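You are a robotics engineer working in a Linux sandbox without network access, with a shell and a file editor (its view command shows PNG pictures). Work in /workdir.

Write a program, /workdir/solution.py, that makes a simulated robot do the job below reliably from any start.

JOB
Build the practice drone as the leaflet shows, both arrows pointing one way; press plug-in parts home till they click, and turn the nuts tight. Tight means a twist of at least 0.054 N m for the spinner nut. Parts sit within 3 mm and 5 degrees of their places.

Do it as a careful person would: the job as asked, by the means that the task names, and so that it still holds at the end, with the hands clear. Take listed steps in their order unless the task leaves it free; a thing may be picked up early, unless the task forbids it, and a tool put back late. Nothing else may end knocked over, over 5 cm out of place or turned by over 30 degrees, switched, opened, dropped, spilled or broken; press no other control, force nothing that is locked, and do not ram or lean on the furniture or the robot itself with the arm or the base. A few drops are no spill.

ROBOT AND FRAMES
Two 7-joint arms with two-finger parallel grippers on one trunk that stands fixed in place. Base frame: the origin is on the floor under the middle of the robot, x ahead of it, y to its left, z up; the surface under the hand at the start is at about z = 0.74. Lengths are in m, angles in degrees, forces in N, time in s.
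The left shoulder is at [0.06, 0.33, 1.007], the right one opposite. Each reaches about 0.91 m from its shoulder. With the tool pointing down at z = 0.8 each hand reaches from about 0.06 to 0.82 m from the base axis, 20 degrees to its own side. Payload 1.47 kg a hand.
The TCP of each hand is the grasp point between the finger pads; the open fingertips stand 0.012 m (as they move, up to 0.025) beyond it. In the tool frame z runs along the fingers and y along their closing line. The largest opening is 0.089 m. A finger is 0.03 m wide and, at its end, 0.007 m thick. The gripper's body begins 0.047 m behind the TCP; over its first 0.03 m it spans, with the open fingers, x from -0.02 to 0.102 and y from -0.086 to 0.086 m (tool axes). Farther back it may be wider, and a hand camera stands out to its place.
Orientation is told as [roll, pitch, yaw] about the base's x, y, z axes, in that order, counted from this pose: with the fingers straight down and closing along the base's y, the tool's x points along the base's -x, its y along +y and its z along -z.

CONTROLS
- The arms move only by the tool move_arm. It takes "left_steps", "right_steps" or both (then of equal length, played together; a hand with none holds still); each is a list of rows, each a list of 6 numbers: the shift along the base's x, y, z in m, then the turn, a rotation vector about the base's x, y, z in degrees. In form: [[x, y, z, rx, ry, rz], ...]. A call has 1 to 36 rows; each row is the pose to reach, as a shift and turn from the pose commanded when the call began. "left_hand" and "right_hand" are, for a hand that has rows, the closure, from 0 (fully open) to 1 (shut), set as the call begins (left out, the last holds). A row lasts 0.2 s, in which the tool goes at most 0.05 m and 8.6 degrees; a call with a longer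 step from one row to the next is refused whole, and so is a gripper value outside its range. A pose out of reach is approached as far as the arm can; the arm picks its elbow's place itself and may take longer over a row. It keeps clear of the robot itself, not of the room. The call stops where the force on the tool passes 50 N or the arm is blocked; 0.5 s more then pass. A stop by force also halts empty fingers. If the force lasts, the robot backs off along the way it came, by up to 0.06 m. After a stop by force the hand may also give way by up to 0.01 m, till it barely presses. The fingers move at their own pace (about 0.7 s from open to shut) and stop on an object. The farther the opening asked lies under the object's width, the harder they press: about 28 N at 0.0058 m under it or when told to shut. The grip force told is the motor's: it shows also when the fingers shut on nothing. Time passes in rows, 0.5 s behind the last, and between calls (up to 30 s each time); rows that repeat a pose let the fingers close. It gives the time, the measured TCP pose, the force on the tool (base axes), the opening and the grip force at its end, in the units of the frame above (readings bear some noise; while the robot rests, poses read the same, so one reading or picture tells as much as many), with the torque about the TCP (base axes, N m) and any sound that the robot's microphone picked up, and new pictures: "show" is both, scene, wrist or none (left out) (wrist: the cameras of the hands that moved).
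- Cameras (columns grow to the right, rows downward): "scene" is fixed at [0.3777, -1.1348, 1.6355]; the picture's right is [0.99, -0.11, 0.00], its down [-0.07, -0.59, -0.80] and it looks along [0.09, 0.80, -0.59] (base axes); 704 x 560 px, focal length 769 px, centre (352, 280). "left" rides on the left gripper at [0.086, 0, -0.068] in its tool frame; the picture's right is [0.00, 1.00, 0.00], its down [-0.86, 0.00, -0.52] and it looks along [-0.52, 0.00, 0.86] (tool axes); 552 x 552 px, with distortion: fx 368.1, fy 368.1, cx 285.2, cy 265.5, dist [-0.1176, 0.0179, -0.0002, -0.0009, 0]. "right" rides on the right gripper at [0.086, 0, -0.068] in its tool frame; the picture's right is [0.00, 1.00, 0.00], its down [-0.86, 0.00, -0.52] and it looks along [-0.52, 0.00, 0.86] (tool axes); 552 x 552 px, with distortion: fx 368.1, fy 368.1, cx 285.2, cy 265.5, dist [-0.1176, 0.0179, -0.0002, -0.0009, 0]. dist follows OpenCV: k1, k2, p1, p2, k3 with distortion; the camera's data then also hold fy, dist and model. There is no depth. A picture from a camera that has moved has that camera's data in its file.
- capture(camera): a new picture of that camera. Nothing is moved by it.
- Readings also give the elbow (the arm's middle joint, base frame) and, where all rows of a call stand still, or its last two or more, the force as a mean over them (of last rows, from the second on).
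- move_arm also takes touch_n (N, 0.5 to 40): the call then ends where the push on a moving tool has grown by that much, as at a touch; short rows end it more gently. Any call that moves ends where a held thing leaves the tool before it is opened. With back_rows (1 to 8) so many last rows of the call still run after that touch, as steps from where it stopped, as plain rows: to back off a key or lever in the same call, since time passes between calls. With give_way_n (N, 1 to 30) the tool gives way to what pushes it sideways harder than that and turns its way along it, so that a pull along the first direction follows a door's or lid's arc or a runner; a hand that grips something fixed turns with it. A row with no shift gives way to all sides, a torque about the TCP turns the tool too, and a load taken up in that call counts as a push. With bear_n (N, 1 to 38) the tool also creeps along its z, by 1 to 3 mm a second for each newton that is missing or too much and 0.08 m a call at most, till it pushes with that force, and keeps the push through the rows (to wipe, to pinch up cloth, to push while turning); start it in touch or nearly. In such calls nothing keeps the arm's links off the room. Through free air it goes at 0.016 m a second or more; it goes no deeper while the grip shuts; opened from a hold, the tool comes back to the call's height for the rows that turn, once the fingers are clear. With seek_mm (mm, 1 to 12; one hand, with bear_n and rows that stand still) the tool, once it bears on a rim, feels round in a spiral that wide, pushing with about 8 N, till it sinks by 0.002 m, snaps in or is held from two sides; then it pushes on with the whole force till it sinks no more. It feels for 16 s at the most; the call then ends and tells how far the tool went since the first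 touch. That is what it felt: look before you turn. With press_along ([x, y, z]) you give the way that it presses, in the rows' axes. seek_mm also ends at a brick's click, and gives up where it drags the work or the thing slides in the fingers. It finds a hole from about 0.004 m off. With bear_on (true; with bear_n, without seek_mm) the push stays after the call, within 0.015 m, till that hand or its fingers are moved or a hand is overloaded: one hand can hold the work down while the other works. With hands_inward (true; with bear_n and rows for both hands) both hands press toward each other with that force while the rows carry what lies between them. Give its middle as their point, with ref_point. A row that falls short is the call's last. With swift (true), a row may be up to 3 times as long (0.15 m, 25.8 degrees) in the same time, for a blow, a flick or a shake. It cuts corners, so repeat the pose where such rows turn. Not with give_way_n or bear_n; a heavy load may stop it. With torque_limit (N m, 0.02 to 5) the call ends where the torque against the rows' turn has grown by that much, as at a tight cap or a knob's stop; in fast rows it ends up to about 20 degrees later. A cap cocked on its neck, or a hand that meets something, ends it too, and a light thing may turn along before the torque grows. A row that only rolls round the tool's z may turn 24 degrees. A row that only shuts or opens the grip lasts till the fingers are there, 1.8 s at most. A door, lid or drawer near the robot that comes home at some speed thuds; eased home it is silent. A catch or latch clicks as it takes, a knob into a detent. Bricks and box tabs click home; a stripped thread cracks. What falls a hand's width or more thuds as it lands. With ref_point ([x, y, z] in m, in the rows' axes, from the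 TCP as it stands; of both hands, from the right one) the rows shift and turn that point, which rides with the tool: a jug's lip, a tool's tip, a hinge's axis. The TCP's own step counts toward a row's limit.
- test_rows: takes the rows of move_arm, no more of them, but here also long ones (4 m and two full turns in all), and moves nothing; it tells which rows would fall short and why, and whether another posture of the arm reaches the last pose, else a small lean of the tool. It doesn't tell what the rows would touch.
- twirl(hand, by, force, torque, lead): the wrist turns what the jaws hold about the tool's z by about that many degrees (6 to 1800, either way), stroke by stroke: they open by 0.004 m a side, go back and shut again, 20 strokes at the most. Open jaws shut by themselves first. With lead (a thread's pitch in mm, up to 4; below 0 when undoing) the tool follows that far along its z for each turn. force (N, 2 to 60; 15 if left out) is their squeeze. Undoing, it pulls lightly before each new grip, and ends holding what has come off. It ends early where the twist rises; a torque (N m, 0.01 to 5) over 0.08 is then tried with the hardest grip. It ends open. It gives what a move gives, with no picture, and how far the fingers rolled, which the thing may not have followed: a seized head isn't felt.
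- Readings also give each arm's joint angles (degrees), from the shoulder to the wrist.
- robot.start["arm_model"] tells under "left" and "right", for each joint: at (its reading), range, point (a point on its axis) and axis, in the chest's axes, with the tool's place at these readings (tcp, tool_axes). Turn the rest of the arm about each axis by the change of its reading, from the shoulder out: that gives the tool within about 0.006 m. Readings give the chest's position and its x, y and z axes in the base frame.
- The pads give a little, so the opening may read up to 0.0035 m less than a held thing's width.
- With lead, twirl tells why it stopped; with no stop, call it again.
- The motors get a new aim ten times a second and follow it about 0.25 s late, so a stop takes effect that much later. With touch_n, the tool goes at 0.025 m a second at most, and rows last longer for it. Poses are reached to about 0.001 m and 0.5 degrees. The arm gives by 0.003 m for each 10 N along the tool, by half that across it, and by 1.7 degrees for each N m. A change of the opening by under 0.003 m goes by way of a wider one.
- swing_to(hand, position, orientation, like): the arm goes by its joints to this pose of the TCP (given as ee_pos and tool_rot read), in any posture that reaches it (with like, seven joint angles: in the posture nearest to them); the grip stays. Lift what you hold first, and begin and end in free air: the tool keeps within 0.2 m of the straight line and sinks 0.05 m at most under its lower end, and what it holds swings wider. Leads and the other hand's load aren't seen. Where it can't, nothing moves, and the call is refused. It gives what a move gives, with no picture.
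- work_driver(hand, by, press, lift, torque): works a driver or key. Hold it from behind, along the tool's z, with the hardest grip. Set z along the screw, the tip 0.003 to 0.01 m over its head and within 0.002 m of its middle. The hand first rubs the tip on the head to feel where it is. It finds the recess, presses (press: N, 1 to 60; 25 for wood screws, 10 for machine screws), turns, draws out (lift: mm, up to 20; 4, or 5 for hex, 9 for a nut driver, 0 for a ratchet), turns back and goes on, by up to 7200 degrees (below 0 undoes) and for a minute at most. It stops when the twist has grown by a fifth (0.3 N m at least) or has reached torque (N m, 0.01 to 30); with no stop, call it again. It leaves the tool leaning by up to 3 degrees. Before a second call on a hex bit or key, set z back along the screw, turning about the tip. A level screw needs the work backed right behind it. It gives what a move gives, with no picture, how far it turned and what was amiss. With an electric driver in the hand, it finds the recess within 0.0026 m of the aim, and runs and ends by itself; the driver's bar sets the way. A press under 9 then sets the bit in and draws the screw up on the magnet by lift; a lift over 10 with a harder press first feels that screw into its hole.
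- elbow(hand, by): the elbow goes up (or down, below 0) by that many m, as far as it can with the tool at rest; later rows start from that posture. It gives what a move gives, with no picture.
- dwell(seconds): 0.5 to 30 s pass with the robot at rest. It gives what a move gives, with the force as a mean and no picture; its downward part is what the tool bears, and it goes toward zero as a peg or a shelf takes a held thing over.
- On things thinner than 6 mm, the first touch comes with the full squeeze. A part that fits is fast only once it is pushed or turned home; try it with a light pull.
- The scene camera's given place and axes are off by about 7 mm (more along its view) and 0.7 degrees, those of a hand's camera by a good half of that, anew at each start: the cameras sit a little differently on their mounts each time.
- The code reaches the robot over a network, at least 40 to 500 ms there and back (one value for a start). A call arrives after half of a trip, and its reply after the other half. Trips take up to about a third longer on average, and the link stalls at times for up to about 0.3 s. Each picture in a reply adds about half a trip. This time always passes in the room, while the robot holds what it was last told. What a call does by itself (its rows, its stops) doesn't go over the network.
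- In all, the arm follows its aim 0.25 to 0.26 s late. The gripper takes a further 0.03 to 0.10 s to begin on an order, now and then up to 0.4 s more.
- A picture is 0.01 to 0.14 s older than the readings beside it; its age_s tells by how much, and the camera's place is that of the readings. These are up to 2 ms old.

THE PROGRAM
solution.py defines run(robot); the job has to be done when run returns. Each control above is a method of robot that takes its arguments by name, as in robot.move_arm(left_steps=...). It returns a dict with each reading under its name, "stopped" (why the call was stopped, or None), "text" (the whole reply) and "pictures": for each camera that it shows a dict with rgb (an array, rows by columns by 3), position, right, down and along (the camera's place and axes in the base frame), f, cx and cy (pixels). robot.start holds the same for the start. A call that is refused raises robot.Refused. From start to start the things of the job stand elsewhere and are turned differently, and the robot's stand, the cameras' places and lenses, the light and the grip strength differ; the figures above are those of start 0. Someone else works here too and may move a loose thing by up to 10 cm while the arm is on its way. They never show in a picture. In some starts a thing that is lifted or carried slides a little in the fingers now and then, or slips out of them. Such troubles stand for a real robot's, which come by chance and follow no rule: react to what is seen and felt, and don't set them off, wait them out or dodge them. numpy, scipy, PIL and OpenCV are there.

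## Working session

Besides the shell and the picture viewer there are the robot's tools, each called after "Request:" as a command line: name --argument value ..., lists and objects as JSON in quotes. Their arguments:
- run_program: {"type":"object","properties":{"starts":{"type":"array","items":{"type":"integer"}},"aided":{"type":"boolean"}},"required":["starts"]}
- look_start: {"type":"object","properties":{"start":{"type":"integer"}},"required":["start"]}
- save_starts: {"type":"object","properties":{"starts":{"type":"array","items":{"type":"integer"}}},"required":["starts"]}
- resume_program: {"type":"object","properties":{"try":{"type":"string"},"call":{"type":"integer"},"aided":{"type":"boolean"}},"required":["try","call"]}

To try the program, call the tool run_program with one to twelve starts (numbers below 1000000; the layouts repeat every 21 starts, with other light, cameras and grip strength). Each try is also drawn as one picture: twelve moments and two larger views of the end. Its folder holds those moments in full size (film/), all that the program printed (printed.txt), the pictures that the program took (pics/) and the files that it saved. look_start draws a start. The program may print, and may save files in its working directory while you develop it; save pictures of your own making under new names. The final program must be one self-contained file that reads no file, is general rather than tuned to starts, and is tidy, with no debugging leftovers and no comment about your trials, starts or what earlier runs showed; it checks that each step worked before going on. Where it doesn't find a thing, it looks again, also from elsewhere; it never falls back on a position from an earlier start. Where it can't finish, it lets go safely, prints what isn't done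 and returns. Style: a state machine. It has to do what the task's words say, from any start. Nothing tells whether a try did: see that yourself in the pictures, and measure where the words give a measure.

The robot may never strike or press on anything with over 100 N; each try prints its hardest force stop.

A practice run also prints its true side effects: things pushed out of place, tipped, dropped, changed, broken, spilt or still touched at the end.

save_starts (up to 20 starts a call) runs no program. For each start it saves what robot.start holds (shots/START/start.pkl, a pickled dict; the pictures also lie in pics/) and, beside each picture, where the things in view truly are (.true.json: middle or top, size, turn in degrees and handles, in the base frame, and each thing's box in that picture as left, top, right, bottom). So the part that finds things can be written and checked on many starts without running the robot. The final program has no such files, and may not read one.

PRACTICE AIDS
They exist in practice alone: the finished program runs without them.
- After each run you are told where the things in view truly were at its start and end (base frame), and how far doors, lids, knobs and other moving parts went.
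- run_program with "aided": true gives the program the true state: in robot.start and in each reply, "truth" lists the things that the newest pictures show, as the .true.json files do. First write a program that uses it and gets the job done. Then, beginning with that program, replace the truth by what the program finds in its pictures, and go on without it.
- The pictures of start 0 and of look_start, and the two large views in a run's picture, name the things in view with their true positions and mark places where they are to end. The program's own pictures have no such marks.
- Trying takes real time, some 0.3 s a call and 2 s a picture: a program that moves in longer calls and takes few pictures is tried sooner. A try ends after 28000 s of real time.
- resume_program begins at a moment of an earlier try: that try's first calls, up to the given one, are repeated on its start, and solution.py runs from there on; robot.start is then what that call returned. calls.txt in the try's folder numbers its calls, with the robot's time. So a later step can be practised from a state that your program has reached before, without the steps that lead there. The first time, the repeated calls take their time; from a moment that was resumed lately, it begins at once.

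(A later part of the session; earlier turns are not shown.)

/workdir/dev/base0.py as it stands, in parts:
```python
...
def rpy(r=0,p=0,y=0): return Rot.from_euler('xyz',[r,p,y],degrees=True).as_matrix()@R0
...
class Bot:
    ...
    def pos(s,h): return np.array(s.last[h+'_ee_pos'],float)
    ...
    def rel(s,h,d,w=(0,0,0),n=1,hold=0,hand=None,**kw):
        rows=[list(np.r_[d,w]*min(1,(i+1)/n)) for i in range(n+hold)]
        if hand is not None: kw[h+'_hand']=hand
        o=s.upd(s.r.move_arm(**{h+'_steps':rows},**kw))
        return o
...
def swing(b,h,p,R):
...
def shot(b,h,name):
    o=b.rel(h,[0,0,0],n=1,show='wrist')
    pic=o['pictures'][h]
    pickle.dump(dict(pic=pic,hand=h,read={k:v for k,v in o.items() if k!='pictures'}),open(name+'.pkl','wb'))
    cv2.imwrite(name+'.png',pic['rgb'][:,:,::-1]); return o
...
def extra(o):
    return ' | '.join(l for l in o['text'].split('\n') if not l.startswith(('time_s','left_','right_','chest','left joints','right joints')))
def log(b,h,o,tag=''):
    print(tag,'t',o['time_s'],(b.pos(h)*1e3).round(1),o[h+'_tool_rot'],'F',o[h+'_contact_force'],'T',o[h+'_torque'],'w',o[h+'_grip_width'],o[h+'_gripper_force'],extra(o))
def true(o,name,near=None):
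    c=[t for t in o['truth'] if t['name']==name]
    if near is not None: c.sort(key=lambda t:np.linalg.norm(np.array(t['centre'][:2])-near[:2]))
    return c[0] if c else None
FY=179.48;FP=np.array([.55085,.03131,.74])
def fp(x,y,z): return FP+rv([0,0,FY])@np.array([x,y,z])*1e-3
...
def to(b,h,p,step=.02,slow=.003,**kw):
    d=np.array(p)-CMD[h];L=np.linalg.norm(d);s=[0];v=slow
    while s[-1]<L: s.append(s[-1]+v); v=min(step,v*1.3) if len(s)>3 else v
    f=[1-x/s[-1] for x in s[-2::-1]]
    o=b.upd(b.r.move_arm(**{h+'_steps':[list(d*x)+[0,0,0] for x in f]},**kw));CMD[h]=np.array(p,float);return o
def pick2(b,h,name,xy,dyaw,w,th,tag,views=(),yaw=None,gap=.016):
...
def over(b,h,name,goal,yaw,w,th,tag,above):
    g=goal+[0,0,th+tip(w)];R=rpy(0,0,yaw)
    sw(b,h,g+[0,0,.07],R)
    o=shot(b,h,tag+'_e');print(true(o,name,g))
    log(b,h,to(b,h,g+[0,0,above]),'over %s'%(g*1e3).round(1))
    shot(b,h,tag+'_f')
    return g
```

```bash
cd /workdir; cut -c1-330 runs/011_start0/printed.txt
```

```text
shut t 387.3 [446.9 138.4 838.1] [1.6, -0.8, 178.4] F [-0.5, -0.1, 0.1] T [-0.02, 0.0, 0.01] w 0.0155 27.9 
  down [446.9 138.4 837.9] [1.6, -0.8, 178.4] F [-0.35, -0.34, 1.94] [-0.04, -0.05, 0.01] 0.0155 
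  down [447.  138.5 837.5] [1.6, -0.8, 178.4] F [-0.02, -0.64, 3.46] [-0.04, 0.03, 0.04] 0.0155 
  down [447.  138.7 836.7] [1.6, -0.8, 178.4] F [-0.97, -1.4, 5.1] [0.0, 0.03, 0.02] 0.0155 
  down [447.  138.7 836.7] [1.6, -0.8, 178.4] F [-0.86, -1.4, 4.85] [-0.01, 0.04, 0.06] 0.0155 
  down [447.1 138.8 836.7] [1.6, -0.8, 178.5] F [-1.56, -2.55, 7.64] [-0.07, 0.04, 0.02] 0.0155 
  down [447.1 138.7 836.6] [1.4, -0.8, 178.5] F [-1.88, -1.76, 8.34] [0.02, 0.05, 0.04] 0.0155 
  down [447.4 139.1 836.7] [1.6, -0.7, 178.5] F [-2.49, -3.24, 10.46] [-0.1, 0.07, 0.02] 0.0155 
  down [447.5 139.1 836.7] [1.6, -0.7, 178.5] F [-2.59, -3.34, 10.33] [-0.08, 0.11, 0.02] 0.0155 
  down [447.8 139.  836.8] [1.5, -0.7, 178.5] F [-2.84, -3.2, 11.69] [-0.06, 0.08, 0.03] 0.0155 
  down [448.  139.2 836.7] [1.4, -0.7, 178.5] F [-2.76, -3.37, 12.96] [-0.09, 0.13, 0.02] 0.0155 
[{'name': 'blue motor', 'centre': [0.447, 0.138, 0.794], 'size': [0.028, 0.028, 0.046], 'yaw': -63.0, 'tilt': 2, 'foot_top_z': [0.771, 0.818]}, {'name': 'practice drone frame', 'centre': [0.551, 0.03, 0.761], 'size': [0.248, 0.243, 0.042], 'yaw': 179.0, 'tilt': 0, 'foot_top_z': [0.74, 0.782]}]
  up [447.9 139.2 836.7] [1.4, -0.6, 178.4] F [-1.6, -3.0, 10.89] [-0.05, 0.04, 0.05] 0.0155 
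  up [447.9 139.2 836.7] [1.4, -0.5, 178.4] F [-0.92, -2.25, 9.77] [-0.03, 0.01, -0.04] 0.0155 
  up [447.9 139.2 836.7] [1.4, -0.5, 178.4] F [-0.78, -1.94, 9.65] [-0.03, 0.0, 0.03] 0.0155 
  up [447.8 139.2 836.7] [1.4, -0.5, 178.4] F [0.03, -0.7, 6.28] [0.04, -0.03, 0.01] 0.0155 
  up [447.7 139.2 836.7] [1.4, -0.5, 178.4] F [0.07, -0.93, 6.44] [0.04, -0.05, -0.01] 0.0155 
  up [447.5 139.1 836.7] [1.4, -0.5, 178.4] F [0.44, -0.24, 4.51] [0.07, -0.07, -0.01] 0.0155 
  up [447.6 139.  836.7] [1.4, -0.7, 178.5] F [-0.02, 0.45, 3.53] [0.12, -0.03, 0.02] 0.0155 
  up [447.  139.1 836.7] [1.6, -0.8, 178.4] F [0.8, 0.61, 0.87] [0.05, -0.01, -0.02] 0.0155 
  up [447.1 139.1 836.7] [1.6, -0.8, 178.4] F [0.38, 0.37, 0.3] [0.01, -0.02, 0.01] 0.0155 
  up [446.7 138.7 837.9] [1.6, -0.8, 178.4] F [0.21, 0.94, 0.02] [0.07, 0.0, -0.03] 0.0155 
  up [446.8 138.5 839. ] [1.6, -0.8, 178.4] F [-0.14, 0.39, -0.06] [-0.02, -0.02, -0.01] 0.0155 
  up [446.7 138.8 839.8] [1.6, -0.8, 178.4] F [-0.04, 0.2, -0.07] [-0.01, -0.02, 0.03] 0.0155 
[{'name': 'blue motor', 'centre': [0.446, 0.138, 0.797], 'size': [0.028, 0.028, 0.046], 'yaw': -64.0, 'tilt': 1, 'foot_top_z': [0.774, 0.821]}, {'name': 'practice drone frame', 'centre': [0.55, 0.03, 0.761], 'size': [0.248, 0.243, 0.042], 'yaw': 179.0, 'tilt': 0, 'foot_top_z': [0.74, 0.782]}]
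  down [446.8 138.8 838.6] [1.6, -0.8, 178.4] F [0.2, 0.19, 0.06] [-0.02, -0.04, 0.0] 0.0155 
  down [446.8 138.5 838. ] [1.6, -0.8, 178.4] F [-0.15, 0.78, -0.05] [0.06, 0.02, -0.02] 0.0155 
  down [446.8 138.2 837.8] [1.4, -0.8, 178.4] F [0.16, 1.51, 1.25] [0.13, -0.01, 0.0] 0.0155 
  down [446.7 138.5 837.2] [1.6, -0.8, 178.4] F [-0.4, 0.7, 3.67] [0.06, 0.03, 0.01] 0.0155 
  down [446.8 138.5 836.4] [1.5, -0.8, 178.4] F [-0.81, 0.21, 3.63] [0.03, 0.02, -0.03] 0.0155 
  down [446.7 138.4 836.4] [1.5, -0.7, 178.4] F [0.13, -0.02, 4.11] [0.07, -0.03, 0.01] 0.0155 
  down [446.8 138.7 836.4] [1.7, -0.7, 178.3] F [-1.21, -2.47, 7.76] [-0.04, 0.07, 0.04] 0.0155 
  down [446.8 138.6 836.4] [1.5, -0.7, 178.4] F [-1.54, -1.97, 9.08] [0.0, 0.06, 0.04] 0.0155 
  down [447.  138.7 836.4] [1.6, -0.8, 178.4] F [-2.4, -2.11, 9.08] [-0.06, 0.08, 0.0] 0.0155 
  down [447.3 138.8 836.4] [1.6, -0.8, 178.4] F [-2.71, -2.78, 10.56] [-0.08, 0.1, 0.01] 0.0155 
[{'name': 'blue motor', 'centre': [0.446, 0.138, 0.794], 'size': [0.028, 0.028, 0.046], 'yaw': -64.0, 'tilt': 1, 'foot_top_z': [0.771, 0.818]}, {'name': 'practice drone frame', 'centre': [0.551, 0.03, 0.761], 'size': [0.248, 0.243, 0.042], 'yaw': 179.0, 'tilt': 0, 'foot_top_z': [0.74, 0.782]}]
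  up [447.3 139.1 836.5] [1.6, -0.8, 178.4] F [-2.64, -2.62, 10.87] [-0.07, 0.12, 0.03] 0.0155 
  up [447.4 139.1 836.5] [1.6, -0.8, 178.4] F [-2.57, -2.31, 9.16] [-0.02, 0.13, 0.03] 0.0155 
  up [447.2 139.1 836.5] [1.6, -0.7, 178.4] F [-0.76, -0.85, 6.01] [-0.01, 0.03, 0.01] 0.0155 
  up [447.2 139.1 836.5] [1.6, -0.7, 178.4] F [-0.74, -1.02, 5.77] [0.04, 0.01, 0.03] 0.0155 
  up [447.3 139.  836.5] [1.5, -0.8, 178.4] F [-0.46, 0.47, 3.31] [0.05, 0.01, 0.03] 0.0155 
  up [447.3 139.  836.5] [1.5, -0.8, 178.4] F [-0.5, 0.42, 3.0] [0.11, 0.03, -0.02] 0.0155 
  up [447.3 139.  836.6] [1.6, -0.8, 178.4] F [-0.16, 0.94, 0.95] [0.07, 0.02, -0.01] 0.0155 
  up [447.5 138.9 837.9] [1.6, -0.8, 178.4] F [-0.1, 0.02, 0.22] [0.03, 0.02, -0.01] 0.0155 
  up [446.7 138.8 838.6] [1.7, -0.7, 178.4] F [0.94, -0.07, -0.27] [0.0, -0.07, 0.01] 0.0155 
  up [446.8 138.7 840.4] [1.7, -0.8, 178.4] F [-0.01, -0.21, -0.23] [-0.02, 0.01, 0.01] 0.0155 
  up [446.8 138.7 840.3] [1.7, -0.8, 178.4] F [0.04, 0.07, -0.71] [0.01, 0.0, 0.01] 0.0155 
  up [446.6 137.7 841.7] [1.6, -0.8, 178.4] F [-0.12, 0.16, -0.46] [0.02, -0.02, 0.03] 0.0155 
[{'name': 'blue motor', 'centre': [0.446, 0.137, 0.799], 'size': [0.028, 0.028, 0.046], 'yaw': -64.0, 'tilt': 1, 'foot_top_z': [0.776, 0.823]}, {'name': 'practice drone frame', 'centre': [0.55, 0.03, 0.761], 'size': [0.248, 0.243, 0.042], 'yaw': 179.0, 'tilt': 0, 'foot_top_z': [0.74, 0.782]}]
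  down [446.8 137.8 841.3] [1.6, -0.8, 178.4] F [-0.26, 0.13, 0.0] [0.03, 0.02, 0.05] 0.0155 
  down [446.5 138.4 839.9] [1.5, -0.8, 178.4] F [-0.26, 1.04, -0.16] [0.06, -0.01, -0.01] 0.0155 
  down [446.5 138.3 838.7] [1.6, -0.8, 178.4] F [-0.35, 0.69, -0.53] [0.07, 0.01, 0.0] 0.0155 
  down [446.5 138.3 838.8] [1.6, -0.8, 178.4] F [0.09, 0.52, -0.87] [0.02, 0.04, 0.03] 0.0155 
  down [446.5 138.4 837.7] [1.6, -0.8, 178.4] F [-0.33, -0.06, 0.71] [0.01, -0.01, -0.01] 0.0155 
  down [446.5 138.4 837.3] [1.6, -0.8, 178.4] F [-0.28, -0.21, 2.08] [0.0, -0.01, -0.02] 0.0155 
  down [446.8 138.3 837.3] [1.5, -0.8, 178.5] F [-0.09, 0.11, 3.26] [0.0, 0.05, 0.02] 0.0155 
  down [446.6 138.4 836.5] [1.6, -0.8, 178.4] F [-1.17, -1.19, 5.1] [-0.01, 0.03, 0.04] 0.0155 
  lean [446.4 137.5 836.3] [0.3, -0.7, 178.5] F [-1.97, -2.66, 4.98] [-0.14, 0.07, 0.04] 0.0155 
  lean [446.6 137.  836.2] [-0.9, -1.1, 178.5] F [-1.56, -3.31, 5.19] [-0.16, 0.0, 0.03] 0.0155 
  lean [446.7 136.3 836.4] [-2.1, -1.0, 178.5] F [-2.22, -4.83, 5.95] [-0.33, 0.09, 0.05] 0.0155 
  lean [446.8 135.9 836.2] [-3.7, -0.9, 178.5] F [-2.11, -4.82, 6.05] [-0.38, 0.05, 0.03] 0.0157 
  lean [447.3 136.  836.1] [-4.9, -0.9, 178.5] F [-1.91, -4.64, 5.1] [-0.38, 0.1, 0.03] 0.0157 
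  lean [447.9 136.  836.6] [-6.8, -1.1, 178.3] F [-0.35, -4.5, 4.17] [-0.29, 0.04, 0.03] 0.0157 
[{'name': 'blue motor', 'centre': [0.447, 0.139, 0.795], 'size': [0.028, 0.028, 0.046], 'yaw': -65.0, 'tilt': 3, 'foot_top_z': [0.771, 0.819]}, {'name': 'practice drone frame', 'centre': [0.55, 0.032, 0.761], 'size': [0.248, 0.243, 0.042], 'yaw': 179.0, 'tilt': 0, 'foot_top_z': [0.74, 0.782]}]
134.70935678482056
```

```bash
cd /workdir && cat > dev/e10.py <<'EOF'
def lg(b,h,o,tag): print(tag,(b.pos(h)*1e3).round(1),o[h+'_tool_rot'],'F',o.get(h+'_mean force'),o[h+'_torque'],o[h+'_grip_width'],extra(o))
def run(robot):
    b=Bot(robot); t=time.time()
    swing(b,'right',[0.4,-0.5,1.0],rpy(0,0,-90))
    h='left'
    pick2(b,h,'blue motor',[.602,.26],-120,.028,.011,'blue');g=over(b,h,'blue motor',fp(106,-106,31),FY,.028,.011,'blue',.012)
    log(b,h,to(b,h,g+[0,0,.003],step=.001,slow=.001),'in')
    def st():
        o2=shot(b,h,'a');print([true(o2,n,g) for n in ('blue motor','practice drone frame')])
    def press(fmax,stop=True,n=40):
        for i in range(n):
            o=b.rel(h,[0,0,-.0006],n=1,hold=3);lg(b,h,o,'  down')
            if o[h+'_mean force'][2]>fmax or (stop and 'snap' in o['text']): break
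    def unload(extra_mm):
        for i in range(30):
            o=b.rel(h,[0,0,.001],n=1,hold=3);lg(b,h,o,'  up')
            if o[h+'_mean force'][2]<.7: break
        for i in range(extra_mm):
            o=b.rel(h,[0,0,.001],n=1,hold=3);lg(b,h,o,'  up')
    def turn(w,n,tag):
        for i in range(n):
            o=b.rel(h,[0,0,0],w,n=1,hold=3);lg(b,h,o,tag)
            if 'pop' in o['text']: break
        st()
        lg(b,h,b.rel(h,[0,0,0],-np.array(w)*(i+1),n=i+1,hold=3),'back')
    press(20);st();unload(6);st();press(5,False)
    turn([.5,0,0],10,' roll');press(20);unload(0);press(4,False)
    turn([0,.5,0],10,' pitch');press(20);unload(0);press(4,False)
    turn([0,0,1],8,' yaw');press(20);unload(3);st()
    print(time.time()-t)
EOF
cat dev/base0.py dev/e10.py > solution.py
```

```text
(no output)
```

Request:
run_program --starts '[0]' --aided true

```text
start 0: the program ran to its end; ended at 233 s after 161 calls; force stops 0; side effects: tq motor blue is still touched; picture: runs/012_start0/film.png
truly, at the start (base frame, m): practice drone frame middle [0.551, 0.032, 0.761], turned 179.0 degrees; black propeller middle [0.612, 0.5, 0.761], turned 15.0 degrees; orange propeller middle [0.639, 0.395, 0.761], turned 15.0 degrees; black propeller middle [0.626, 0.447, 0.761], turned 15.0 degrees; orange propeller middle [0.653, 0.343, 0.761], turned 15.0 degrees; red motor middle [0.35, 0.47, 0.763], turned -163.0 degrees; green motor middle [0.46, 0.542, 0.763], turned -59.0 degrees; blue motor middle [0.602, 0.26, 0.763], turned -10.0 degrees; yellow motor middle [0.4, 0.606, 0.763], turned -96.0 degrees; spinner nut middle [0.392, -0.101, 0.751], turned 153.0 degrees; spinner nut middle [0.401, 0.048, 0.751], turned -93.0 degrees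; spinner nut middle [0.365, -0.371, 0.751], turned -77.0 degrees; spinner nut middle [0.475, -0.284, 0.759], turned 132.0 degrees; flight controller middle [0.409, -0.439, 0.749], turned -69.0 degrees; white canopy middle [0.736, -0.419, 0.753], turned -136.0 degrees; flight battery middle [0.604, -0.191, 0.752], turned 95.0 degrees
truly, at the end (base frame, m): practice drone frame middle [0.552, 0.035, 0.763], turned -179.0 degrees; black propeller middle [0.612, 0.5, 0.761], turned 15.0 degrees; orange propeller middle [0.639, 0.395, 0.761], turned 15.0 degrees; black propeller middle [0.626, 0.447, 0.761], turned 15.0 degrees; orange propeller middle [0.653, 0.343, 0.761], turned 15.0 degrees; blue motor middle [0.444, 0.138, 0.797], turned -58.0 degrees; yellow motor middle [0.4, 0.606, 0.763], turned -96.0 degrees; spinner nut middle [0.401, 0.048, 0.751], turned -93.0 degrees; spinner nut middle [0.365, -0.371, 0.751], turned -77.0 degrees; spinner nut middle [0.475, -0.284, 0.759], turned 132.0 degrees; flight controller middle [0.409, -0.439, 0.749], turned -69.0 degrees; white canopy middle [0.736, -0.419, 0.753], turned -136.0 degrees; flight battery middle [0.604, -0.191, 0.752], turned 95.0 degrees; antenna mast middle [0.416, -0.306, 0.778], turned -123.0 degrees; motor holder middle [0.425, 0.385, 0.748], turned -90.0 degrees; small parts holder middle [0.468, -0.281, 0.75], turned -93.0 degrees
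7, 0.29] 0.0278 
  down [446.5 137.8 803.7] [0.0, 0.2, 179.9] F [-2.8, -0.07, 10.44] [0.0, 0.06, 0.29] 0.0278 
  down [446.5 137.8 803.7] [0.0, 0.2, 179.9] F [-2.46, 0.34, 10.33] [0.02, 0.1, 0.23] 0.0278 
  down [446.6 137.8 803.7] [0.0, 0.2, 179.9] F [-3.95, 0.11, 12.42] [-0.01, 0.07, 0.23] 0.0278 
  down [446.6 137.8 803.7] [0.0, 0.2, 179.9] F [-3.34, 0.36, 12.79] [-0.03, 0.06, 0.24] 0.0278 
  down [446.7 137.7 803.7] [0.0, 0.2, 179.8] F [-4.7, 1.09, 15.21] [-0.01, 0.1, 0.19] 0.0278 
  down [446.8 137.7 803.7] [0.0, 0.2, 179.8] F [-5.49, 1.55, 16.94] [0.03, 0.16, 0.16] 0.0278 
  down [446.8 137.7 803.7] [0.0, 0.2, 179.8] F [-5.18, 1.45, 17.21] [0.03, 0.1, 0.18] 0.0278 
  down [446.9 137.7 803.7] [-0.1, 0.2, 179.8] F [-6.86, 3.92, 19.87] [0.07, 0.15, 0.11] 0.0278 
  down [447.  137.6 803.7] [-0.1, 0.2, 179.7] F [-6.39, 3.79, 19.48] [0.04, 0.17, 0.11] 0.0278 
  down [447.2 137.6 803.4] [-0.1, 0.2, 179.7] F [-6.87, 4.4, 21.32] [0.08, 0.14, 0.06] 0.0278 
  up [447.2 137.8 803.3] [-0.1, 0.2, 179.6] F [-6.65, 3.82, 19.77] [0.07, 0.14, 0.05] 0.0278 
  up [447.2 137.8 803.3] [-0.1, 0.2, 179.6] F [-4.54, 1.48, 15.38] [0.03, 0.11, 0.09] 0.0278 
  up [447.3 137.8 803.3] [-0.1, 0.2, 179.6] F [-3.6, 2.59, 13.15] [0.03, 0.08, 0.06] 0.0278 
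  up [447.3 137.7 803.3] [-0.1, 0.3, 179.6] F [-1.53, 1.88, 11.84] [0.04, 0.08, 0.03] 0.0278 
  up [447.3 137.7 803.3] [-0.1, 0.3, 179.6] F [0.48, 1.03, 8.01] [0.05, 0.03, 0.05] 0.0278 
  up [447.2 137.7 803.3] [-0.1, 0.3, 179.6] F [1.59, 0.61, 5.58] [0.0, -0.01, 0.05] 0.0278 
  up [447.2 137.7 803.3] [-0.1, 0.3, 179.6] F [1.26, 0.7, 5.57] [0.02, 0.0, 0.03] 0.0278 
  up [446.9 137.7 803.4] [-0.1, 0.3, 179.7] F [2.58, 0.08, 1.97] [-0.03, -0.06, 0.08] 0.0278 
  up [446.8 137.8 803.4] [-0.1, 0.3, 179.7] F [1.71, -1.98, 1.44] [0.01, -0.04, 0.16] 0.0278 
  up [445.8 138.9 803.4] [-0.1, 0.1, 179.6] F [0.56, -0.61, 0.36] [-0.06, -0.03, 0.03] 0.0278 
  up [445.7 139.  803.9] [-0.2, 0.1, 179.5] F [0.35, -0.23, -1.56] [-0.01, -0.04, 0.04] 0.0278 
  up [445.5 139.2 805.3] [-0.3, 0.0, 179.5] F [-0.04, 0.43, -1.99] [0.08, 0.04, 0.04] 0.0278 
  up [445.2 138.3 806.6] [-0.4, -0.1, 179.6] F [-0.01, 0.33, -2.13] [0.13, 0.08, 0.09] 0.0278 
[{'name': 'blue motor', 'centre': [0.444, 0.138, 0.797], 'size': [0.028, 0.028, 0.046], 'yaw': -58.0, 'tilt': 1, 'foot_top_z': [0.774, 0.821]}, {'name': 'practice drone frame', 'centre': [0.552, 0.035, 0.763], 'size': [0.248, 0.243, 0.042], 'yaw': -179.0, 'tilt': 1, 'foot_top_z': [0.74, 0.785]}]
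213.08476662635803
```

```bash
cd /workdir; cut -c1-300 runs/012_start0/printed.txt | tail -n +12 | head -150
```

```text
over [445.8 138.3 806.7] t 23.7 [446.  139.2 818.9] [0.2, 0.0, 179.7] F [-0.3, 0.2, -0.7] T [-0.01, 0.0, 0.02] w 0.0279 28.1 
in t 27.1 [446.3 138.1 810.8] [0.2, 0.0, 179.7] F [0.2, 0.4, 2.0] T [-0.01, 0.0, -0.01] w 0.0279 27.8 
  down [446.2 138.2 810.6] [0.2, 0.0, 179.7] F [-1.04, 0.5, 2.45] [0.0, 0.06, -0.02] 0.0279 
  down [446.2 138.3 810.5] [0.2, 0.0, 179.7] F [-1.95, 1.09, 4.67] [0.01, 0.07, -0.03] 0.0279 
  down [446.1 138.5 810.3] [0.2, 0.0, 179.7] F [-1.77, 0.94, 4.85] [-0.03, 0.0, -0.02] 0.0279 
  down [446.7 137.6 808. ] [0.0, -0.2, 179.8] F [-1.04, 0.54, 0.97] [0.1, 0.09, 0.03] 0.0279 heard: snap
[{'name': 'blue motor', 'centre': [0.446, 0.138, 0.796], 'size': [0.028, 0.028, 0.046], 'yaw': -60.0, 'tilt': 0, 'foot_top_z': [0.773, 0.819]}, {'name': 'practice drone frame', 'centre': [0.551, 0.031, 0.762], 'size': [0.248, 0.243, 0.042], 'yaw': 180.0, 'tilt': 0, 'foot_top_z': [0.74, 0.784]}]
  up [446.5 137.7 808.4] [0.0, -0.2, 179.7] F [0.2, 0.06, -2.22] [0.13, 0.08, 0.0] 0.0279 
  up [446.  137.9 809.7] [0.0, -0.2, 179.7] F [-0.19, -0.01, -1.95] [0.11, 0.12, 0.01] 0.0279 
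  up [446.  137.9 809.7] [0.0, -0.2, 179.7] F [-0.37, 0.22, -2.53] [0.08, 0.09, 0.06] 0.0279 
  up [445.8 137.1 811.4] [0.0, -0.2, 179.8] F [0.22, 0.37, -2.03] [0.09, 0.1, 0.03] 0.0279 
  up [446.5 137.5 812.8] [0.0, -0.2, 179.7] F [-0.41, 0.52, -2.02] [0.16, 0.12, 0.0] 0.0279 
  up [446.3 137.6 814. ] [0.0, -0.2, 179.7] F [-0.15, 0.06, -1.96] [0.13, 0.11, -0.01] 0.0279 
  up [446.3 137.7 814.3] [0.0, -0.2, 179.7] F [0.12, -0.24, -2.1] [0.12, 0.1, 0.02] 0.0279 
[{'name': 'blue motor', 'centre': [0.447, 0.138, 0.802], 'size': [0.028, 0.028, 0.046], 'yaw': -60.0, 'tilt': 2, 'foot_top_z': [0.779, 0.826]}, {'name': 'practice drone frame', 'centre': [0.55, 0.031, 0.765], 'size': [0.248, 0.243, 0.042], 'yaw': 179.0, 'tilt': 2, 'foot_top_z': [0.74, 0.791]}]
  down [446.2 137.7 814.3] [0.0, -0.2, 179.7] F [0.38, -0.03, -2.04] [0.11, 0.11, 0.0] 0.0279 
  down [446.2 137.8 813.7] [0.1, -0.1, 179.7] F [0.13, -0.03, -1.62] [0.06, 0.04, -0.01] 0.0279 
  down [445.9 137.9 812.3] [0.2, 0.1, 179.7] F [-0.21, 0.14, -1.65] [-0.02, -0.06, 0.01] 0.0279 
  down [445.9 137.9 812. ] [0.2, 0.1, 179.7] F [-0.25, 0.38, -1.57] [-0.03, -0.09, 0.01] 0.0279 
  down [445.5 138.6 811.1] [0.2, 0.2, 179.6] F [0.37, -0.34, -1.38] [-0.05, -0.11, -0.02] 0.0279 
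  down [445.3 138.  810.3] [0.2, 0.1, 179.8] F [-0.53, 0.78, -1.42] [-0.03, -0.07, -0.01] 0.0279 
  down [445.4 138.  810. ] [0.2, 0.1, 179.7] F [-0.54, 0.28, -1.42] [0.01, -0.08, 0.05] 0.0279 
  down [445.3 138.  809.5] [0.2, 0.2, 179.7] F [-0.42, 0.22, -1.17] [0.01, -0.14, 0.01] 0.0279 
  down [445.3 138.  809.5] [0.2, 0.1, 179.7] F [-0.16, 0.16, -1.01] [-0.02, -0.08, 0.01] 0.0279 
  down [446.1 138.3 808.5] [0.2, 0.2, 179.6] F [-0.13, 0.44, -1.18] [-0.02, -0.11, -0.03] 0.0279 
  down [446.1 138.2 808.5] [0.2, 0.2, 179.7] F [0.15, -0.12, -1.31] [-0.03, -0.12, -0.05] 0.0279 
  down [445.4 138.  807.6] [0.2, 0.2, 179.7] F [-0.09, -0.19, -1.59] [-0.03, -0.12, -0.01] 0.0279 
  down [445.4 138.1 807.1] [0.2, 0.2, 179.7] F [-0.73, 0.04, -0.86] [-0.02, -0.09, -0.01] 0.0279 
  down [445.3 138.3 805.9] [0.2, 0.1, 179.7] F [-1.03, 0.21, -0.36] [-0.03, -0.08, -0.01] 0.0279 
  down [445.3 138.3 805.9] [0.1, 0.1, 179.7] F [-0.6, 0.24, -0.36] [0.02, -0.07, -0.06] 0.0279 
  down [445.3 138.3 805.9] [0.2, 0.1, 179.7] F [-1.31, 0.83, 2.28] [0.02, -0.04, -0.06] 0.0279 
  down [445.3 138.2 805.9] [0.2, 0.1, 179.7] F [-1.06, 0.56, 2.61] [0.0, -0.03, -0.07] 0.0279 
  down [445.4 138.2 805.9] [0.1, 0.0, 179.7] F [-3.9, 1.27, 5.67] [0.04, -0.03, -0.02] 0.0279 
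 roll [445.4 138.1 805.8] [-0.1, 0.0, 179.7] F [-4.29, 1.69, 6.0] [-0.18, 0.06, 0.03] 0.0279 
 roll [445.5 138.  805.8] [-0.4, 0.0, 179.7] F [-4.06, 1.26, 5.9] [-0.22, 0.05, -0.02] 0.0279 
 roll [445.5 137.8 805.6] [-1.0, 0.0, 179.8] F [-4.31, 1.66, 6.04] [-0.2, 0.08, 0.01] 0.0279 
 roll [445.8 137.6 805.8] [-1.3, 0.0, 179.8] F [-2.33, 1.39, 4.72] [-0.27, 0.06, -0.03] 0.0279 
 roll [446.2 137.6 805.6] [-1.7, -0.1, 179.5] F [-2.53, 0.24, 4.45] [-0.42, 0.11, -0.01] 0.0279 
 roll [446.2 137.6 805.6] [-1.8, 0.0, 179.5] F [-1.92, -0.79, 2.74] [-0.59, 0.1, -0.02] 0.0279 
 roll [446.3 137.4 805.5] [-2.4, -0.2, 179.5] F [-2.47, -0.66, 4.57] [-0.61, 0.06, 0.08] 0.0281 
 roll [446.3 137.3 805.4] [-2.8, 0.0, 179.5] F [-0.4, -0.84, 3.64] [-0.7, 0.05, -0.07] 0.0281 
 roll [446.3 137.2 805.3] [-3.1, 0.0, 179.5] F [-0.38, -1.92, 3.31] [-0.74, -0.01, 0.07] 0.0281 
 roll [446.3 137.1 805.2] [-3.4, 0.1, 179.4] F [-0.51, -1.85, 3.6] [-0.76, 0.04, -0.07] 0.0286 
[{'name': 'blue motor', 'centre': [0.447, 0.138, 0.794], 'size': [0.028, 0.028, 0.046], 'yaw': -60.0, 'tilt': 0, 'foot_top_z': [0.771, 0.817]}, {'name': 'practice drone frame', 'centre': [0.551, 0.031, 0.761], 'size': [0.248, 0.243, 0.042], 'yaw': 179.0, 'tilt': 0, 'foot_top_z': [0.74, 0.782]}]
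back [446.3 138.6 804.5] [-0.2, -0.2, 179.6] F [2.49, -1.93, 2.13] [0.18, -0.04, 0.01] 0.0278 
  down [446.3 138.5 804.5] [-0.2, -0.2, 179.6] F [2.45, -0.2, 2.7] [0.14, -0.03, -0.04] 0.0278 
  down [446.2 138.5 804.5] [-0.2, -0.2, 179.6] F [1.27, 0.12, 4.88] [0.18, -0.04, 0.02] 0.0278 
  down [446.2 138.5 804.5] [-0.2, -0.2, 179.6] F [0.7, 0.75, 7.01] [0.18, 0.0, -0.03] 0.0278 
  down [446.2 138.5 804.5] [-0.1, -0.2, 179.6] F [0.6, 0.58, 6.92] [0.18, -0.04, -0.03] 0.0278 
  down [446.2 138.5 804.5] [-0.1, -0.2, 179.6] F [-0.35, 1.4, 8.85] [0.15, 0.02, -0.02] 0.0278 
  down [446.3 138.5 804.5] [-0.1, -0.2, 179.6] F [-2.32, 0.3, 9.87] [0.1, 0.01, 0.04] 0.0278 
  down [446.3 138.5 804.5] [-0.1, -0.2, 179.6] F [-3.56, 2.53, 12.55] [0.14, 0.02, 0.02] 0.0278 
  down [446.3 138.5 804.5] [-0.1, -0.2, 179.6] F [-3.26, 2.08, 12.66] [0.09, 0.02, -0.02] 0.0278 
  down [446.3 138.5 804.5] [0.0, -0.2, 179.6] F [-2.26, 0.73, 13.18] [0.08, 0.13, -0.06] 0.0278 
  down [446.3 138.5 804.5] [-0.1, -0.1, 179.6] F [-3.36, 2.97, 15.83] [0.08, 0.15, -0.03] 0.0278 
  down [446.3 138.4 804.5] [-0.1, -0.1, 179.6] F [-3.34, 3.08, 15.99] [0.1, 0.12, -0.02] 0.0278 
  down [446.4 138.4 804.5] [0.0, -0.1, 179.6] F [-3.45, 1.34, 15.63] [0.06, 0.11, 0.01] 0.0278 
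  down [446.5 138.4 804.5] [-0.1, -0.1, 179.6] F [-6.5, 2.41, 19.02] [0.05, 0.14, -0.02] 0.0278 
  down [446.5 138.4 804.5] [0.0, -0.1, 179.6] F [-5.85, 2.13, 18.6] [0.08, 0.1, 0.02] 0.0278 
  down [446.6 138.4 804.4] [0.0, -0.1, 179.6] F [-5.39, 2.31, 20.02] [0.06, 0.19, 0.0] 0.0278 
  up [446.6 138.4 804.4] [0.0, 0.0, 179.6] F [-5.25, 2.46, 19.69] [0.08, 0.15, -0.04] 0.0278 
  up [446.7 138.4 804.4] [0.0, 0.0, 179.6] F [-4.17, 2.19, 17.47] [0.06, 0.16, 0.0] 0.0278 
  up [446.7 138.3 804.4] [-0.1, -0.1, 179.6] F [-5.4, 3.44, 16.94] [0.05, 0.09, -0.02] 0.0278 
  up [446.8 138.3 804.4] [0.0, -0.1, 179.6] F [-2.59, 2.53, 13.83] [0.07, 0.06, -0.06] 0.0278 
  up [446.8 138.3 804.4] [0.0, 0.0, 179.6] F [-0.62, 0.02, 8.93] [0.03, 0.03, -0.03] 0.0278 
  up [446.8 138.3 804.4] [0.0, 0.0, 179.6] F [0.17, -0.35, 6.88] [0.02, 0.0, 0.0] 0.0278 
  up [446.7 138.3 804.4] [0.0, 0.0, 179.6] F [1.21, -1.06, 4.15] [0.04, -0.03, -0.02] 0.0278 
  up [446.7 138.3 804.4] [0.0, 0.0, 179.6] F [1.92, 0.07, 2.59] [0.0, -0.03, -0.02] 0.0278 
  up [445.9 138.6 804.4] [0.0, -0.1, 179.6] F [1.74, -0.47, 0.52] [0.0, -0.06, 0.01] 0.0278 
  down [446.  138.6 804.4] [-0.1, -0.1, 179.6] F [-0.3, 1.94, 2.93] [0.01, -0.04, 0.01] 0.0278 
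  down [445.9 138.6 804.4] [-0.1, -0.1, 179.6] F [-0.34, 2.49, 2.71] [0.04, -0.02, 0.0] 0.0278 
  down [446.  138.5 804.4] [-0.1, -0.1, 179.6] F [-0.89, 2.6, 5.5] [0.02, 0.01, 0.0] 0.0278 
 pitch [446.  138.5 804.4] [-0.1, -0.3, 179.7] F [1.05, 2.75, 3.79] [0.01, -0.09, -0.05] 0.0278 
 pitch [446.1 138.5 804.4] [-0.1, -0.5, 179.7] F [0.89, 2.61, 4.1] [0.0, -0.15, -0.04] 0.0278 
 pitch [446.3 138.4 804.4] [-0.2, -1.2, 179.7] F [0.47, 2.65, 4.01] [0.0, -0.1, -0.05] 0.0278 
 pitch [446.4 138.4 804.4] [-0.1, -1.6, 179.8] F [0.9, 2.34, 3.92] [0.0, -0.12, -0.07] 0.0278 
 pitch [446.6 138.4 804.4] [-0.1, -2.3, 179.6] F [0.55, 2.14, 3.45] [-0.01, -0.11, 0.08] 0.0278 
 pitch [446.7 138.3 804.4] [-0.1, -2.5, 179.6] F [0.54, 1.89, 3.71] [0.03, -0.1, -0.01] 0.0278 
 pitch [446.8 138.4 804.3] [0.1, -3.3, 179.7] F [0.34, 2.24, 3.89] [0.11, -0.09, -0.02] 0.0278 
 pitch [446.9 138.3 804.3] [0.0, -3.5, 179.7] F [0.44, 2.17, 4.07] [0.02, -0.13, -0.02] 0.0278 
 pitch [447.1 138.3 804.3] [0.0, -4.2, 179.7] F [0.93, 0.79, 3.94] [0.02, -0.12, 0.0] 0.0278 
 pitch [447.5 138.1 804.4] [0.0, -4.9, 179.8] F [0.5, 0.77, 3.81] [0.0, -0.09, -0.06] 0.0278 
[{'name': 'blue motor', 'centre': [0.446, 0.138, 0.794], 'size': [0.028, 0.028, 0.046], 'yaw': -60.0, 'tilt': 0, 'foot_top_z': [0.771, 0.817]}, {'name': 'practice drone frame', 'centre': [0.55, 0.031, 0.761], 'size': [0.248, 0.243, 0.042], 'yaw': 179.0, 'tilt': 0, 'foot_top_z': [0.74, 0.782]}]
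back [445.6 138.3 804.2] [0.2, -0.4, 179.7] F [-0.63, 0.92, 5.19] [0.09, 0.1, 0.02] 0.0278 
  down [445.6 138.3 804.2] [0.2, -0.3, 179.7] F [-1.1, 1.36, 5.14] [0.07, 0.07, 0.04] 0.0278 
  down [445.6 138.2 804.2] [0.2, -0.3, 179.7] F [-1.58, 1.73, 7.16] [0.11, 0.14, -0.02] 0.0278 
  down [445.7 138.2 804.2] [0.2, -0.3, 179.7] F [-2.67, 2.32, 9.34] [0.1, 0.15, 0.01] 0.0278 
  down [445.7 138.2 804.2] [0.2, -0.3, 179.7] F [-2.71, 1.93, 9.38] [0.11, 0.12, 0.02] 0.0278 
  down [445.7 138.2 804.2] [0.2, -0.3, 179.7] F [-2.62, 1.84, 9.18] [0.05, 0.1, -0.01] 0.0278 
  down [445.7 138.2 804.2] [0.2, -0.3, 179.7] F [-3.44, 2.53, 11.94] [0.08, 0.15, -0.02] 0.0278 
  down [445.8 138.2 804.2] [0.2, -0.3, 179.7] F [-4.73, 3.08, 13.96] [0.07, 0.18, 0.02] 0.0278 
  down [445.8 138.1 804.2] [0.2, -0.3, 179.7] F [-5.56, 3.69, 16.18] [0.11, 0.2, 0.0] 0.0278 
  down [445.9 138.1 804.2] [0.2, -0.3, 179.7] F [-5.34, 3.48, 16.09] [0.09, 0.2, -0.02] 0.0278 
  down [446.  138.  804.2] [0.2, -0.3, 179.7] F [-6.08, 3.77, 18.52] [0.11, 0.18, -0.01] 0.0278 
  down [446.1 138.  804.1] [0.2, -0.2, 179.7] F [-7.55, 4.53, 20.43] [0.14, 0.17, -0.01] 0.0278 
  up [446.1 138.  804.1] [0.2, -0.2, 179.7] F [-6.61, 2.39, 18.06] [0.13, 0.17, 0.04] 0.0278 
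  up [446.1 138.2 804.1] [0.2, -0.2, 179.7] F [-5.51, 2.01, 16.0] [0.13, 0.09, 0.04] 0.0278 
  up [446.2 138.1 804.1] [0.2, -0.2, 179.7] F [-4.69, 2.81, 13.81] [0.13, 0.12, -0.05] 0.0278 
  up [446.2 138.1 804.1] [0.2, -0.2, 179.7] F [-2.69, 2.05, 9.73] [0.09, 0.04, -0.01] 0.0278 
  up [446.2 138.1 804.1] [0.2, -0.2, 179.7] F [-1.68, 1.56, 7.37] [0.06, 0.01, -0.05] 0.0278 
  up [446.2 138.1 804.1] [0.2, -0.2, 179.7] F [-1.17, 1.28, 5.17] [0.07, -0.01, 0.01] 0.0278 
  up [446.2 138.1 804.1] [0.2, -0.2, 179.7] F [-1.18, 1.37, 4.96] [0.06, 0.02, 0.03] 0.0278 
  up [445.7 138.2 804. ] [0.2, -0.1, 179.7] F [1.41, 0.3, 1.74] [0.01, -0.05, 0.01] 0.0278 heard: pop
  up [445.6 138.2 804. ] [0.2, -0.2, 179.7] F [0.68, -0.26, 0.47] [0.0, 0.01, 0.0] 0.0278 
  down [445.6 138.2 804. ] [0.3, -0.2, 179.7] F [0.06, -0.06, 0.17] [0.02, 0.0, -0.01] 0.0278 
  down [445.7 138.2 804. ] [0.3, -0.2, 179.7] F [-0.29, 0.15, 0.04] [0.01, -0.02, 0.02] 0.0278 
  down [445.8 138.1 803.9] [0.2, -0.2, 179.7] F [-0.36, -0.01, 2.33] [0.03, -0.01, 0.01] 0.0278 
  down [445.8 138.1 803.9] [0.2, -0.2, 179.7] F [0.03, 0.35, 2.6] [0.03, -0.02, 0.01] 0.0278 
  down [445.9 138.1 804.1] [0.2, -0.2, 179.7] F [-1.46, 0.77, 5.38] [0.03, 0.05, -0.02] 0.0278 heard: snap
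 yaw [445.9 138.1 804.1] [0.1, -0.1, 179.9] F [0.63, 0.61, 4.37] [0.03, 0.05, -0.23] 0.0278 
 yaw [445.9 138.1 804.1] [0.1, 0.1, -179.2] F [-0.53, 1.41, 6.1] [0.07, 0.04, -0.31] 0.0278 
 yaw [445.9 138.  804.1] [0.1, 0.3, -178.3] F [-0.07, 1.14, 3.6] [0.05, -0.01, -0.3] 0.0278 
 yaw [445.8 137.9 804. ] [0.0, 0.2, -177.0] F [0.35, 0.83, 4.06] [0.07, 0.03, -0.27] 0.0278 
 yaw [445.7 137.8 804. ] [0.0, 0.3, -176.1] F [0.19, 0.79, 3.67] [0.04, 0.02, -0.29] 0.0278 
 yaw [445.7 137.8 804. ] [0.0, 0.1, -175.2] F [-0.04, -0.86, 4.03] [-0.03, -0.03, -0.26] 0.0278 
 yaw [445.7 137.8 804. ] [0.0, 0.1, -174.4] F [-1.45, -0.61, 4.99] [0.06, 0.0, -0.32] 0.0278 
 yaw [445.7 137.8 804. ] [0.0, 0.1, -173.3] F [-1.48, -0.52, 4.67] [0.04, 0.05, -0.33] 0.0278 
[{'name': 'blue motor', 'centre': [0.445, 0.138, 0.794], 'size': [0.028, 0.028, 0.046], 'yaw': -57.0, 'tilt': 0, 'foot_top_z': [0.771, 0.817]}, {'name': 'practice drone frame', 'centre': [0.556, 0.036, 0.761], 'size': [0.248, 0.243, 0.042], 'yaw': -178.0, 'tilt': 0, 'foot_top_z': [0.74, 0.782]}]
back [446.3 137.8 803.7] [0.0, 0.2, -179.9] F [-1.17, 0.38, 6.48] [-0.05, 0.01, 0.31] 0.0278 
  down [446.4 137.8 803.7] [0.0, 0.2, -179.9] F [-1.08, 0.42, 6.35] [-0.03, 0.02, 0.32] 0.0278 
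  down [446.4 137.8 803.7] [0.0, 0.2, -179.9] F [-1.63, 0.75, 8.85] [-0.05, 0.03, 0.29] 0.0278 
  down [446.4 137.8 803.7] [0.0, 0.2, 180.0] F [-2.08, -0.59, 8.31] [-0.03, 0.07, 0.29] 0.0278 
  down [446.5 137.8 803.7] [0.0, 0.2, 179.9] F [-2.8, -0.07, 10.44] [0.0, 0.06, 0.29] 0.0278 
  down [446.5 137.8 803.7] [0.0, 0.2, 179.9] F [-2.46, 0.34, 10.33] [0.02, 0.1, 0.23] 0.0278 
  down [446.6 137.8 803.7] [0.0, 0.2, 179.9] F [-3.95, 0.11, 12.42] [-0.01, 0.07, 0.23] 0.0278 
  down [446.6 137.8 803.7] [0.0, 0.2, 179.9] F [-3.34, 0.36, 12.79] [-0.03, 0.06, 0.24] 0.0278 
  down [446.7 137.7 803.7] [0.0, 0.2, 179.8] F [-4.7, 1.09, 15.21] [-0.01, 0.1, 0.19] 0.0278 
  down [446.8 137.7 803.7] [0.0, 0.2, 179.8] F [-5.49, 1.55, 16.94] [0.03, 0.16, 0.16] 0.0278 
  down [446.8 137.7 803.7] [0.0, 0.2, 179.8] F [-5.18, 1.45, 17.21] [0.03, 0.1, 0.18] 0.0278 
  down [446.9 137.7 803.7] [-0.1, 0.2, 179.8] F [-6.86, 3.92, 19.87] [0.07, 0.15, 0.11] 0.0278 
  down [447.  137.6 803.7] [-0.1, 0.2, 179.7] F [-6.39, 3.79, 19.48] [0.04, 0.17, 0.11] 0.0278 
  down [447.2 137.6 803.4] [-0.1, 0.2, 179.7] F [-6.87, 4.4, 21.32] [0.08, 0.14, 0.06] 0.0278 
  up [447.2 137.8 803.3] [-0.1, 0.2, 179.6] F [-6.65, 3.82, 19.77] [0.07, 0.14, 0.05] 0.0278 
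  up [447.2 137.8 803.3] [-0.1, 0.2, 179.6] F [-4.54, 1.48, 15.38] [0.03, 0.11, 0.09] 0.0278 
  up [447.3 137.8 803.3] [-0.1, 0.2, 179.6] F [-3.6, 2.59, 13.15] [0.03, 0.08, 0.06] 0.0278 
  up [447.3 137.7 803.3] [-0.1, 0.3, 179.6] F [-1.53, 1.88, 11.84] [0.04, 0.08, 0.03] 0.0278 
  up [447.3 137.7 803.3] [-0.1, 0.3, 179.6] F [0.48, 1.03, 8.01] [0.05, 0.03, 0.05] 0.0278 
  up [447.2 137.7 803.3] [-0.1, 0.3, 179.6] F [1.59, 0.61, 5.58] [0.0, -0.01, 0.05] 0.0278 
  up [447.2 137.7 803.3] [-0.1, 0.3, 179.6] F [1.26, 0.7, 5.57] [0.02, 0.0, 0.03] 0.0278 
  up [446.9 137.7 803.4] [-0.1, 0.3, 179.7] F [2.58, 0.08, 1.97] [-0.03, -0.06, 0.08] 0.0278 
  up [446.8 137.8 803.4] [-0.1, 0.3, 179.7] F [1.71, -1.98, 1.44] [0.01, -0.04, 0.16] 0.0278 
  up [445.8 138.9 803.4] [-0.1, 0.1, 179.6] F [0.56, -0.61, 0.36] [-0.06, -0.03, 0.03] 0.0278 
  up [445.7 139.  803.9] [-0.2, 0.1, 179.5] F [0.35, -0.23, -1.56] [-0.01, -0.04, 0.04] 0.0278 
  up [445.5 139.2 805.3] [-0.3, 0.0, 179.5] F [-0.04, 0.43, -1.99] [0.08, 0.04, 0.04] 0.0278 
  up [445.2 138.3 806.6] [-0.4, -0.1, 179.6] F [-0.01, 0.33, -2.13] [0.13, 0.08, 0.09] 0.0278 
[{'name': 'blue motor', 'centre': [0.444, 0.138, 0.797], 'size': [0.028, 0.028, 0.046], 'yaw': -58.0, 'tilt': 1, 'foot_top_z': [0.774, 0.821]}, {'name': 'practice drone frame', 'centre': [0.552, 0.035, 0.763], 'size': [0.248, 0.243, 0.042], 'yaw': -179.0, 'tilt': 1, 'foot_top_z': [0.74, 0.785]}]
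213.08476662635803
```

```bash
mkdir -p /workdir/src && cd /workdir && python - <<'EOF'
import pickle,json,glob,numpy as np
np.set_printoptions(suppress=True,linewidth=200)
s=pickle.load(open('shots/0/start.pkl','rb'))
print(s['arm_model']['left']['range'],s['arm_model']['right']['range'])
print({k:v for k,v in s['pictures']['left'].items() if k!='rgb'})
names=set()
for k in range(21):
    s=pickle.load(open(f'shots/{k}/start.pkl','rb'))
    th={}
    for f in glob.glob(f'shots/{k}/pics/*.true.json'):
        for t in json.load(open(f))['things']: th[(t['name'],tuple(t['centre']))]=t; names.add((t['name'],tuple(t['size'])))
    out=[]
    for t in th.values():
        c=np.array(t['centre']);d=min(np.hypot(c[0]-.06,c[1]-y) for y in(.33,-.33))
        if 'frame' in t['name']:
            y=np.radians(t['yaw']);S=[c[:2]+.15*np.array([np.cos(y+a),np.sin(y+a)]) for a in np.radians([45,135,225,315])]
            out.insert(0,'F%s %d sock %.2f'%(c[:2],t['yaw'],max(min(np.hypot(p[0]-.06,p[1]-y) for y in(.33,-.33)) for p in S)))
        elif d>.68 and 'holder' not in t['name'] and 'rack' not in t['name']: out.append('%s %.2f'%(t['name'].split()[-1],d))
    print(k,s['chest position'],np.round(s['arm_model']['left']['point'][1],3),' | '.join(out))
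print(sorted(names))
EOF
```

```text
[[-175.0, 175.0], [-116.0, 118.0], [-175.0, 175.0], [-3.0, 181.0], [-175.0, 175.0], [-95.0, 178.0], [-175.0, 175.0]] [[-175.0, 175.0], [-116.0, 118.0], [-175.0, 175.0], [-3.0, 181.0], [-175.0, 175.0], [-95.0, 178.0], [-175.0, 175.0]]
{'position': array([0.3672, 0.3262, 1.0865]), 'right': array([ 0.0005,  1.    , -0.0008]), 'down': array([ 0.8555, -0.    ,  0.5177]), 'along': array([ 0.5177, -0.0009, -0.8555]), 'f': 368.1, 'cx': 285.2, 'cy': 265.5, 'fy': 368.1, 'dist': array([-0.1176,  0.0179, -0.0002, -0.0009,  0.    ]), 'model': 'radial', 'age_s': 0.045}
0 [0.0001, 0.0, 1.0071] [0.06 0.33 0.  ] F[0.551 0.032] 179 sock 0.65 | canopy 0.68
1 [0.0, -0.0, 1.007] [0.06 0.33 0.  ] F[0.615 0.173] -128 sock 0.72
2 [-0.0, -0.0, 1.007] [0.06 0.33 0.  ] F[0.714 0.104] -84 sock 0.83 | propeller 0.78 | propeller 0.71 | propeller 0.75 | propeller 0.69 | motor 0.71 | nut 0.69 | nut 0.71
3 [0.0001, -0.0001, 1.0071] [0.06 0.33 0.  ] F[ 0.665 -0.019] -98 sock 0.77 | battery 0.70
4 [0.0001, 0.0001, 1.0071] [0.06 0.33 0.  ] F[0.63  0.041] 84 sock 0.71
5 [-0.0, -0.0001, 1.0069] [0.06 0.33 0.  ] F[0.6   0.149] -171 sock 0.71
6 [0.0003, 0.0, 1.0071] [0.06 0.33 0.  ] F[ 0.526 -0.034] -6 sock 0.64 | nut 0.73
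7 [0.0, -0.0002, 1.0069] [0.06 0.33 0.  ] F[0.624 0.087] -91 sock 0.74 | canopy 0.71 | battery 0.74
8 [-0.0001, 0.0003, 1.007] [0.06 0.33 0.  ] F[0.563 0.099] -82 sock 0.70 | motor 0.70 | battery 0.76
9 [-0.0, 0.0001, 1.0072] [0.06 0.33 0.  ] F[0.66 0.1 ] -90 sock 0.78 | nut 0.73 | controller 0.77 | canopy 0.71
10 [-0.0, 0.0, 1.0071] [0.06 0.33 0.  ] F[0.584 0.188] 76 sock 0.66 | battery 0.73
11 [-0.0001, -0.0001, 1.007] [0.06 0.33 0.  ] F[0.71 0.1 ] 130 sock 0.84 | propeller 0.69 | battery 0.72
12 [0.0003, 0.0, 1.0071] [0.06 0.33 0.  ] F[0.535 0.001] -85 sock 0.63 | motor 0.70
13 [0.0001, 0.0001, 1.0069] [0.06 0.33 0.  ] F[0.542 0.01 ] -147 sock 0.70 | propeller 0.69 | nut 0.77 | controller 0.74
14 [-0.0, 0.0001, 1.0072] [0.06 0.33 0.  ] F[0.49  0.014] 90 sock 0.59 | battery 0.73
15 [0.0, -0.0001, 1.007] [0.06 0.33 0.  ] F[0.64 0.04] 16 sock 0.77 | propeller 0.70 | canopy 0.79
16 [0.0, 0.0, 1.0071] [0.06 0.33 0.  ] F[0.559 0.085] 68 sock 0.66
17 [-0.0001, -0.0, 1.0069] [0.06 0.33 0.  ] F[ 0.647 -0.017] 176 sock 0.74 | canopy 0.71 | battery 0.68
18 [-0.0002, -0.0002, 1.007] [0.06 0.33 0.  ] F[0.629 0.135] 89 sock 0.74 | propeller 0.70
19 [-0.0, 0.0001, 1.007] [0.06 0.33 0.  ] F[ 0.534 -0.074] -43 sock 0.68 | motor 0.74
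20 [-0.0001, 0.0001, 1.007] [0.06 0.33 0.  ] F[0.653 0.105] -175 sock 0.78 | propeller 0.73 | propeller 0.70 | controller 0.70 | canopy 0.75
[('antenna mast', (0.038, 0.038, 0.061)), ('black propeller', (0.17, 0.018, 0.009)), ('blue motor', (0.028, 0.028, 0.046)), ('flight battery', (0.035, 0.072, 0.024)), ('flight controller', (0.036, 0.036, 0.017)), ('green motor', (0.028, 0.028, 0.046)), ('orange propeller', (0.17, 0.018, 0.009)), ('practice drone frame', (0.248, 0.243, 0.042)), ('red motor', (0.028, 0.028, 0.046)), ('spinner nut', (0.016, 0.016, 0.022)), ('white canopy', (0.048, 0.058, 0.026)), ('yellow motor', (0.028, 0.028, 0.046))]
```

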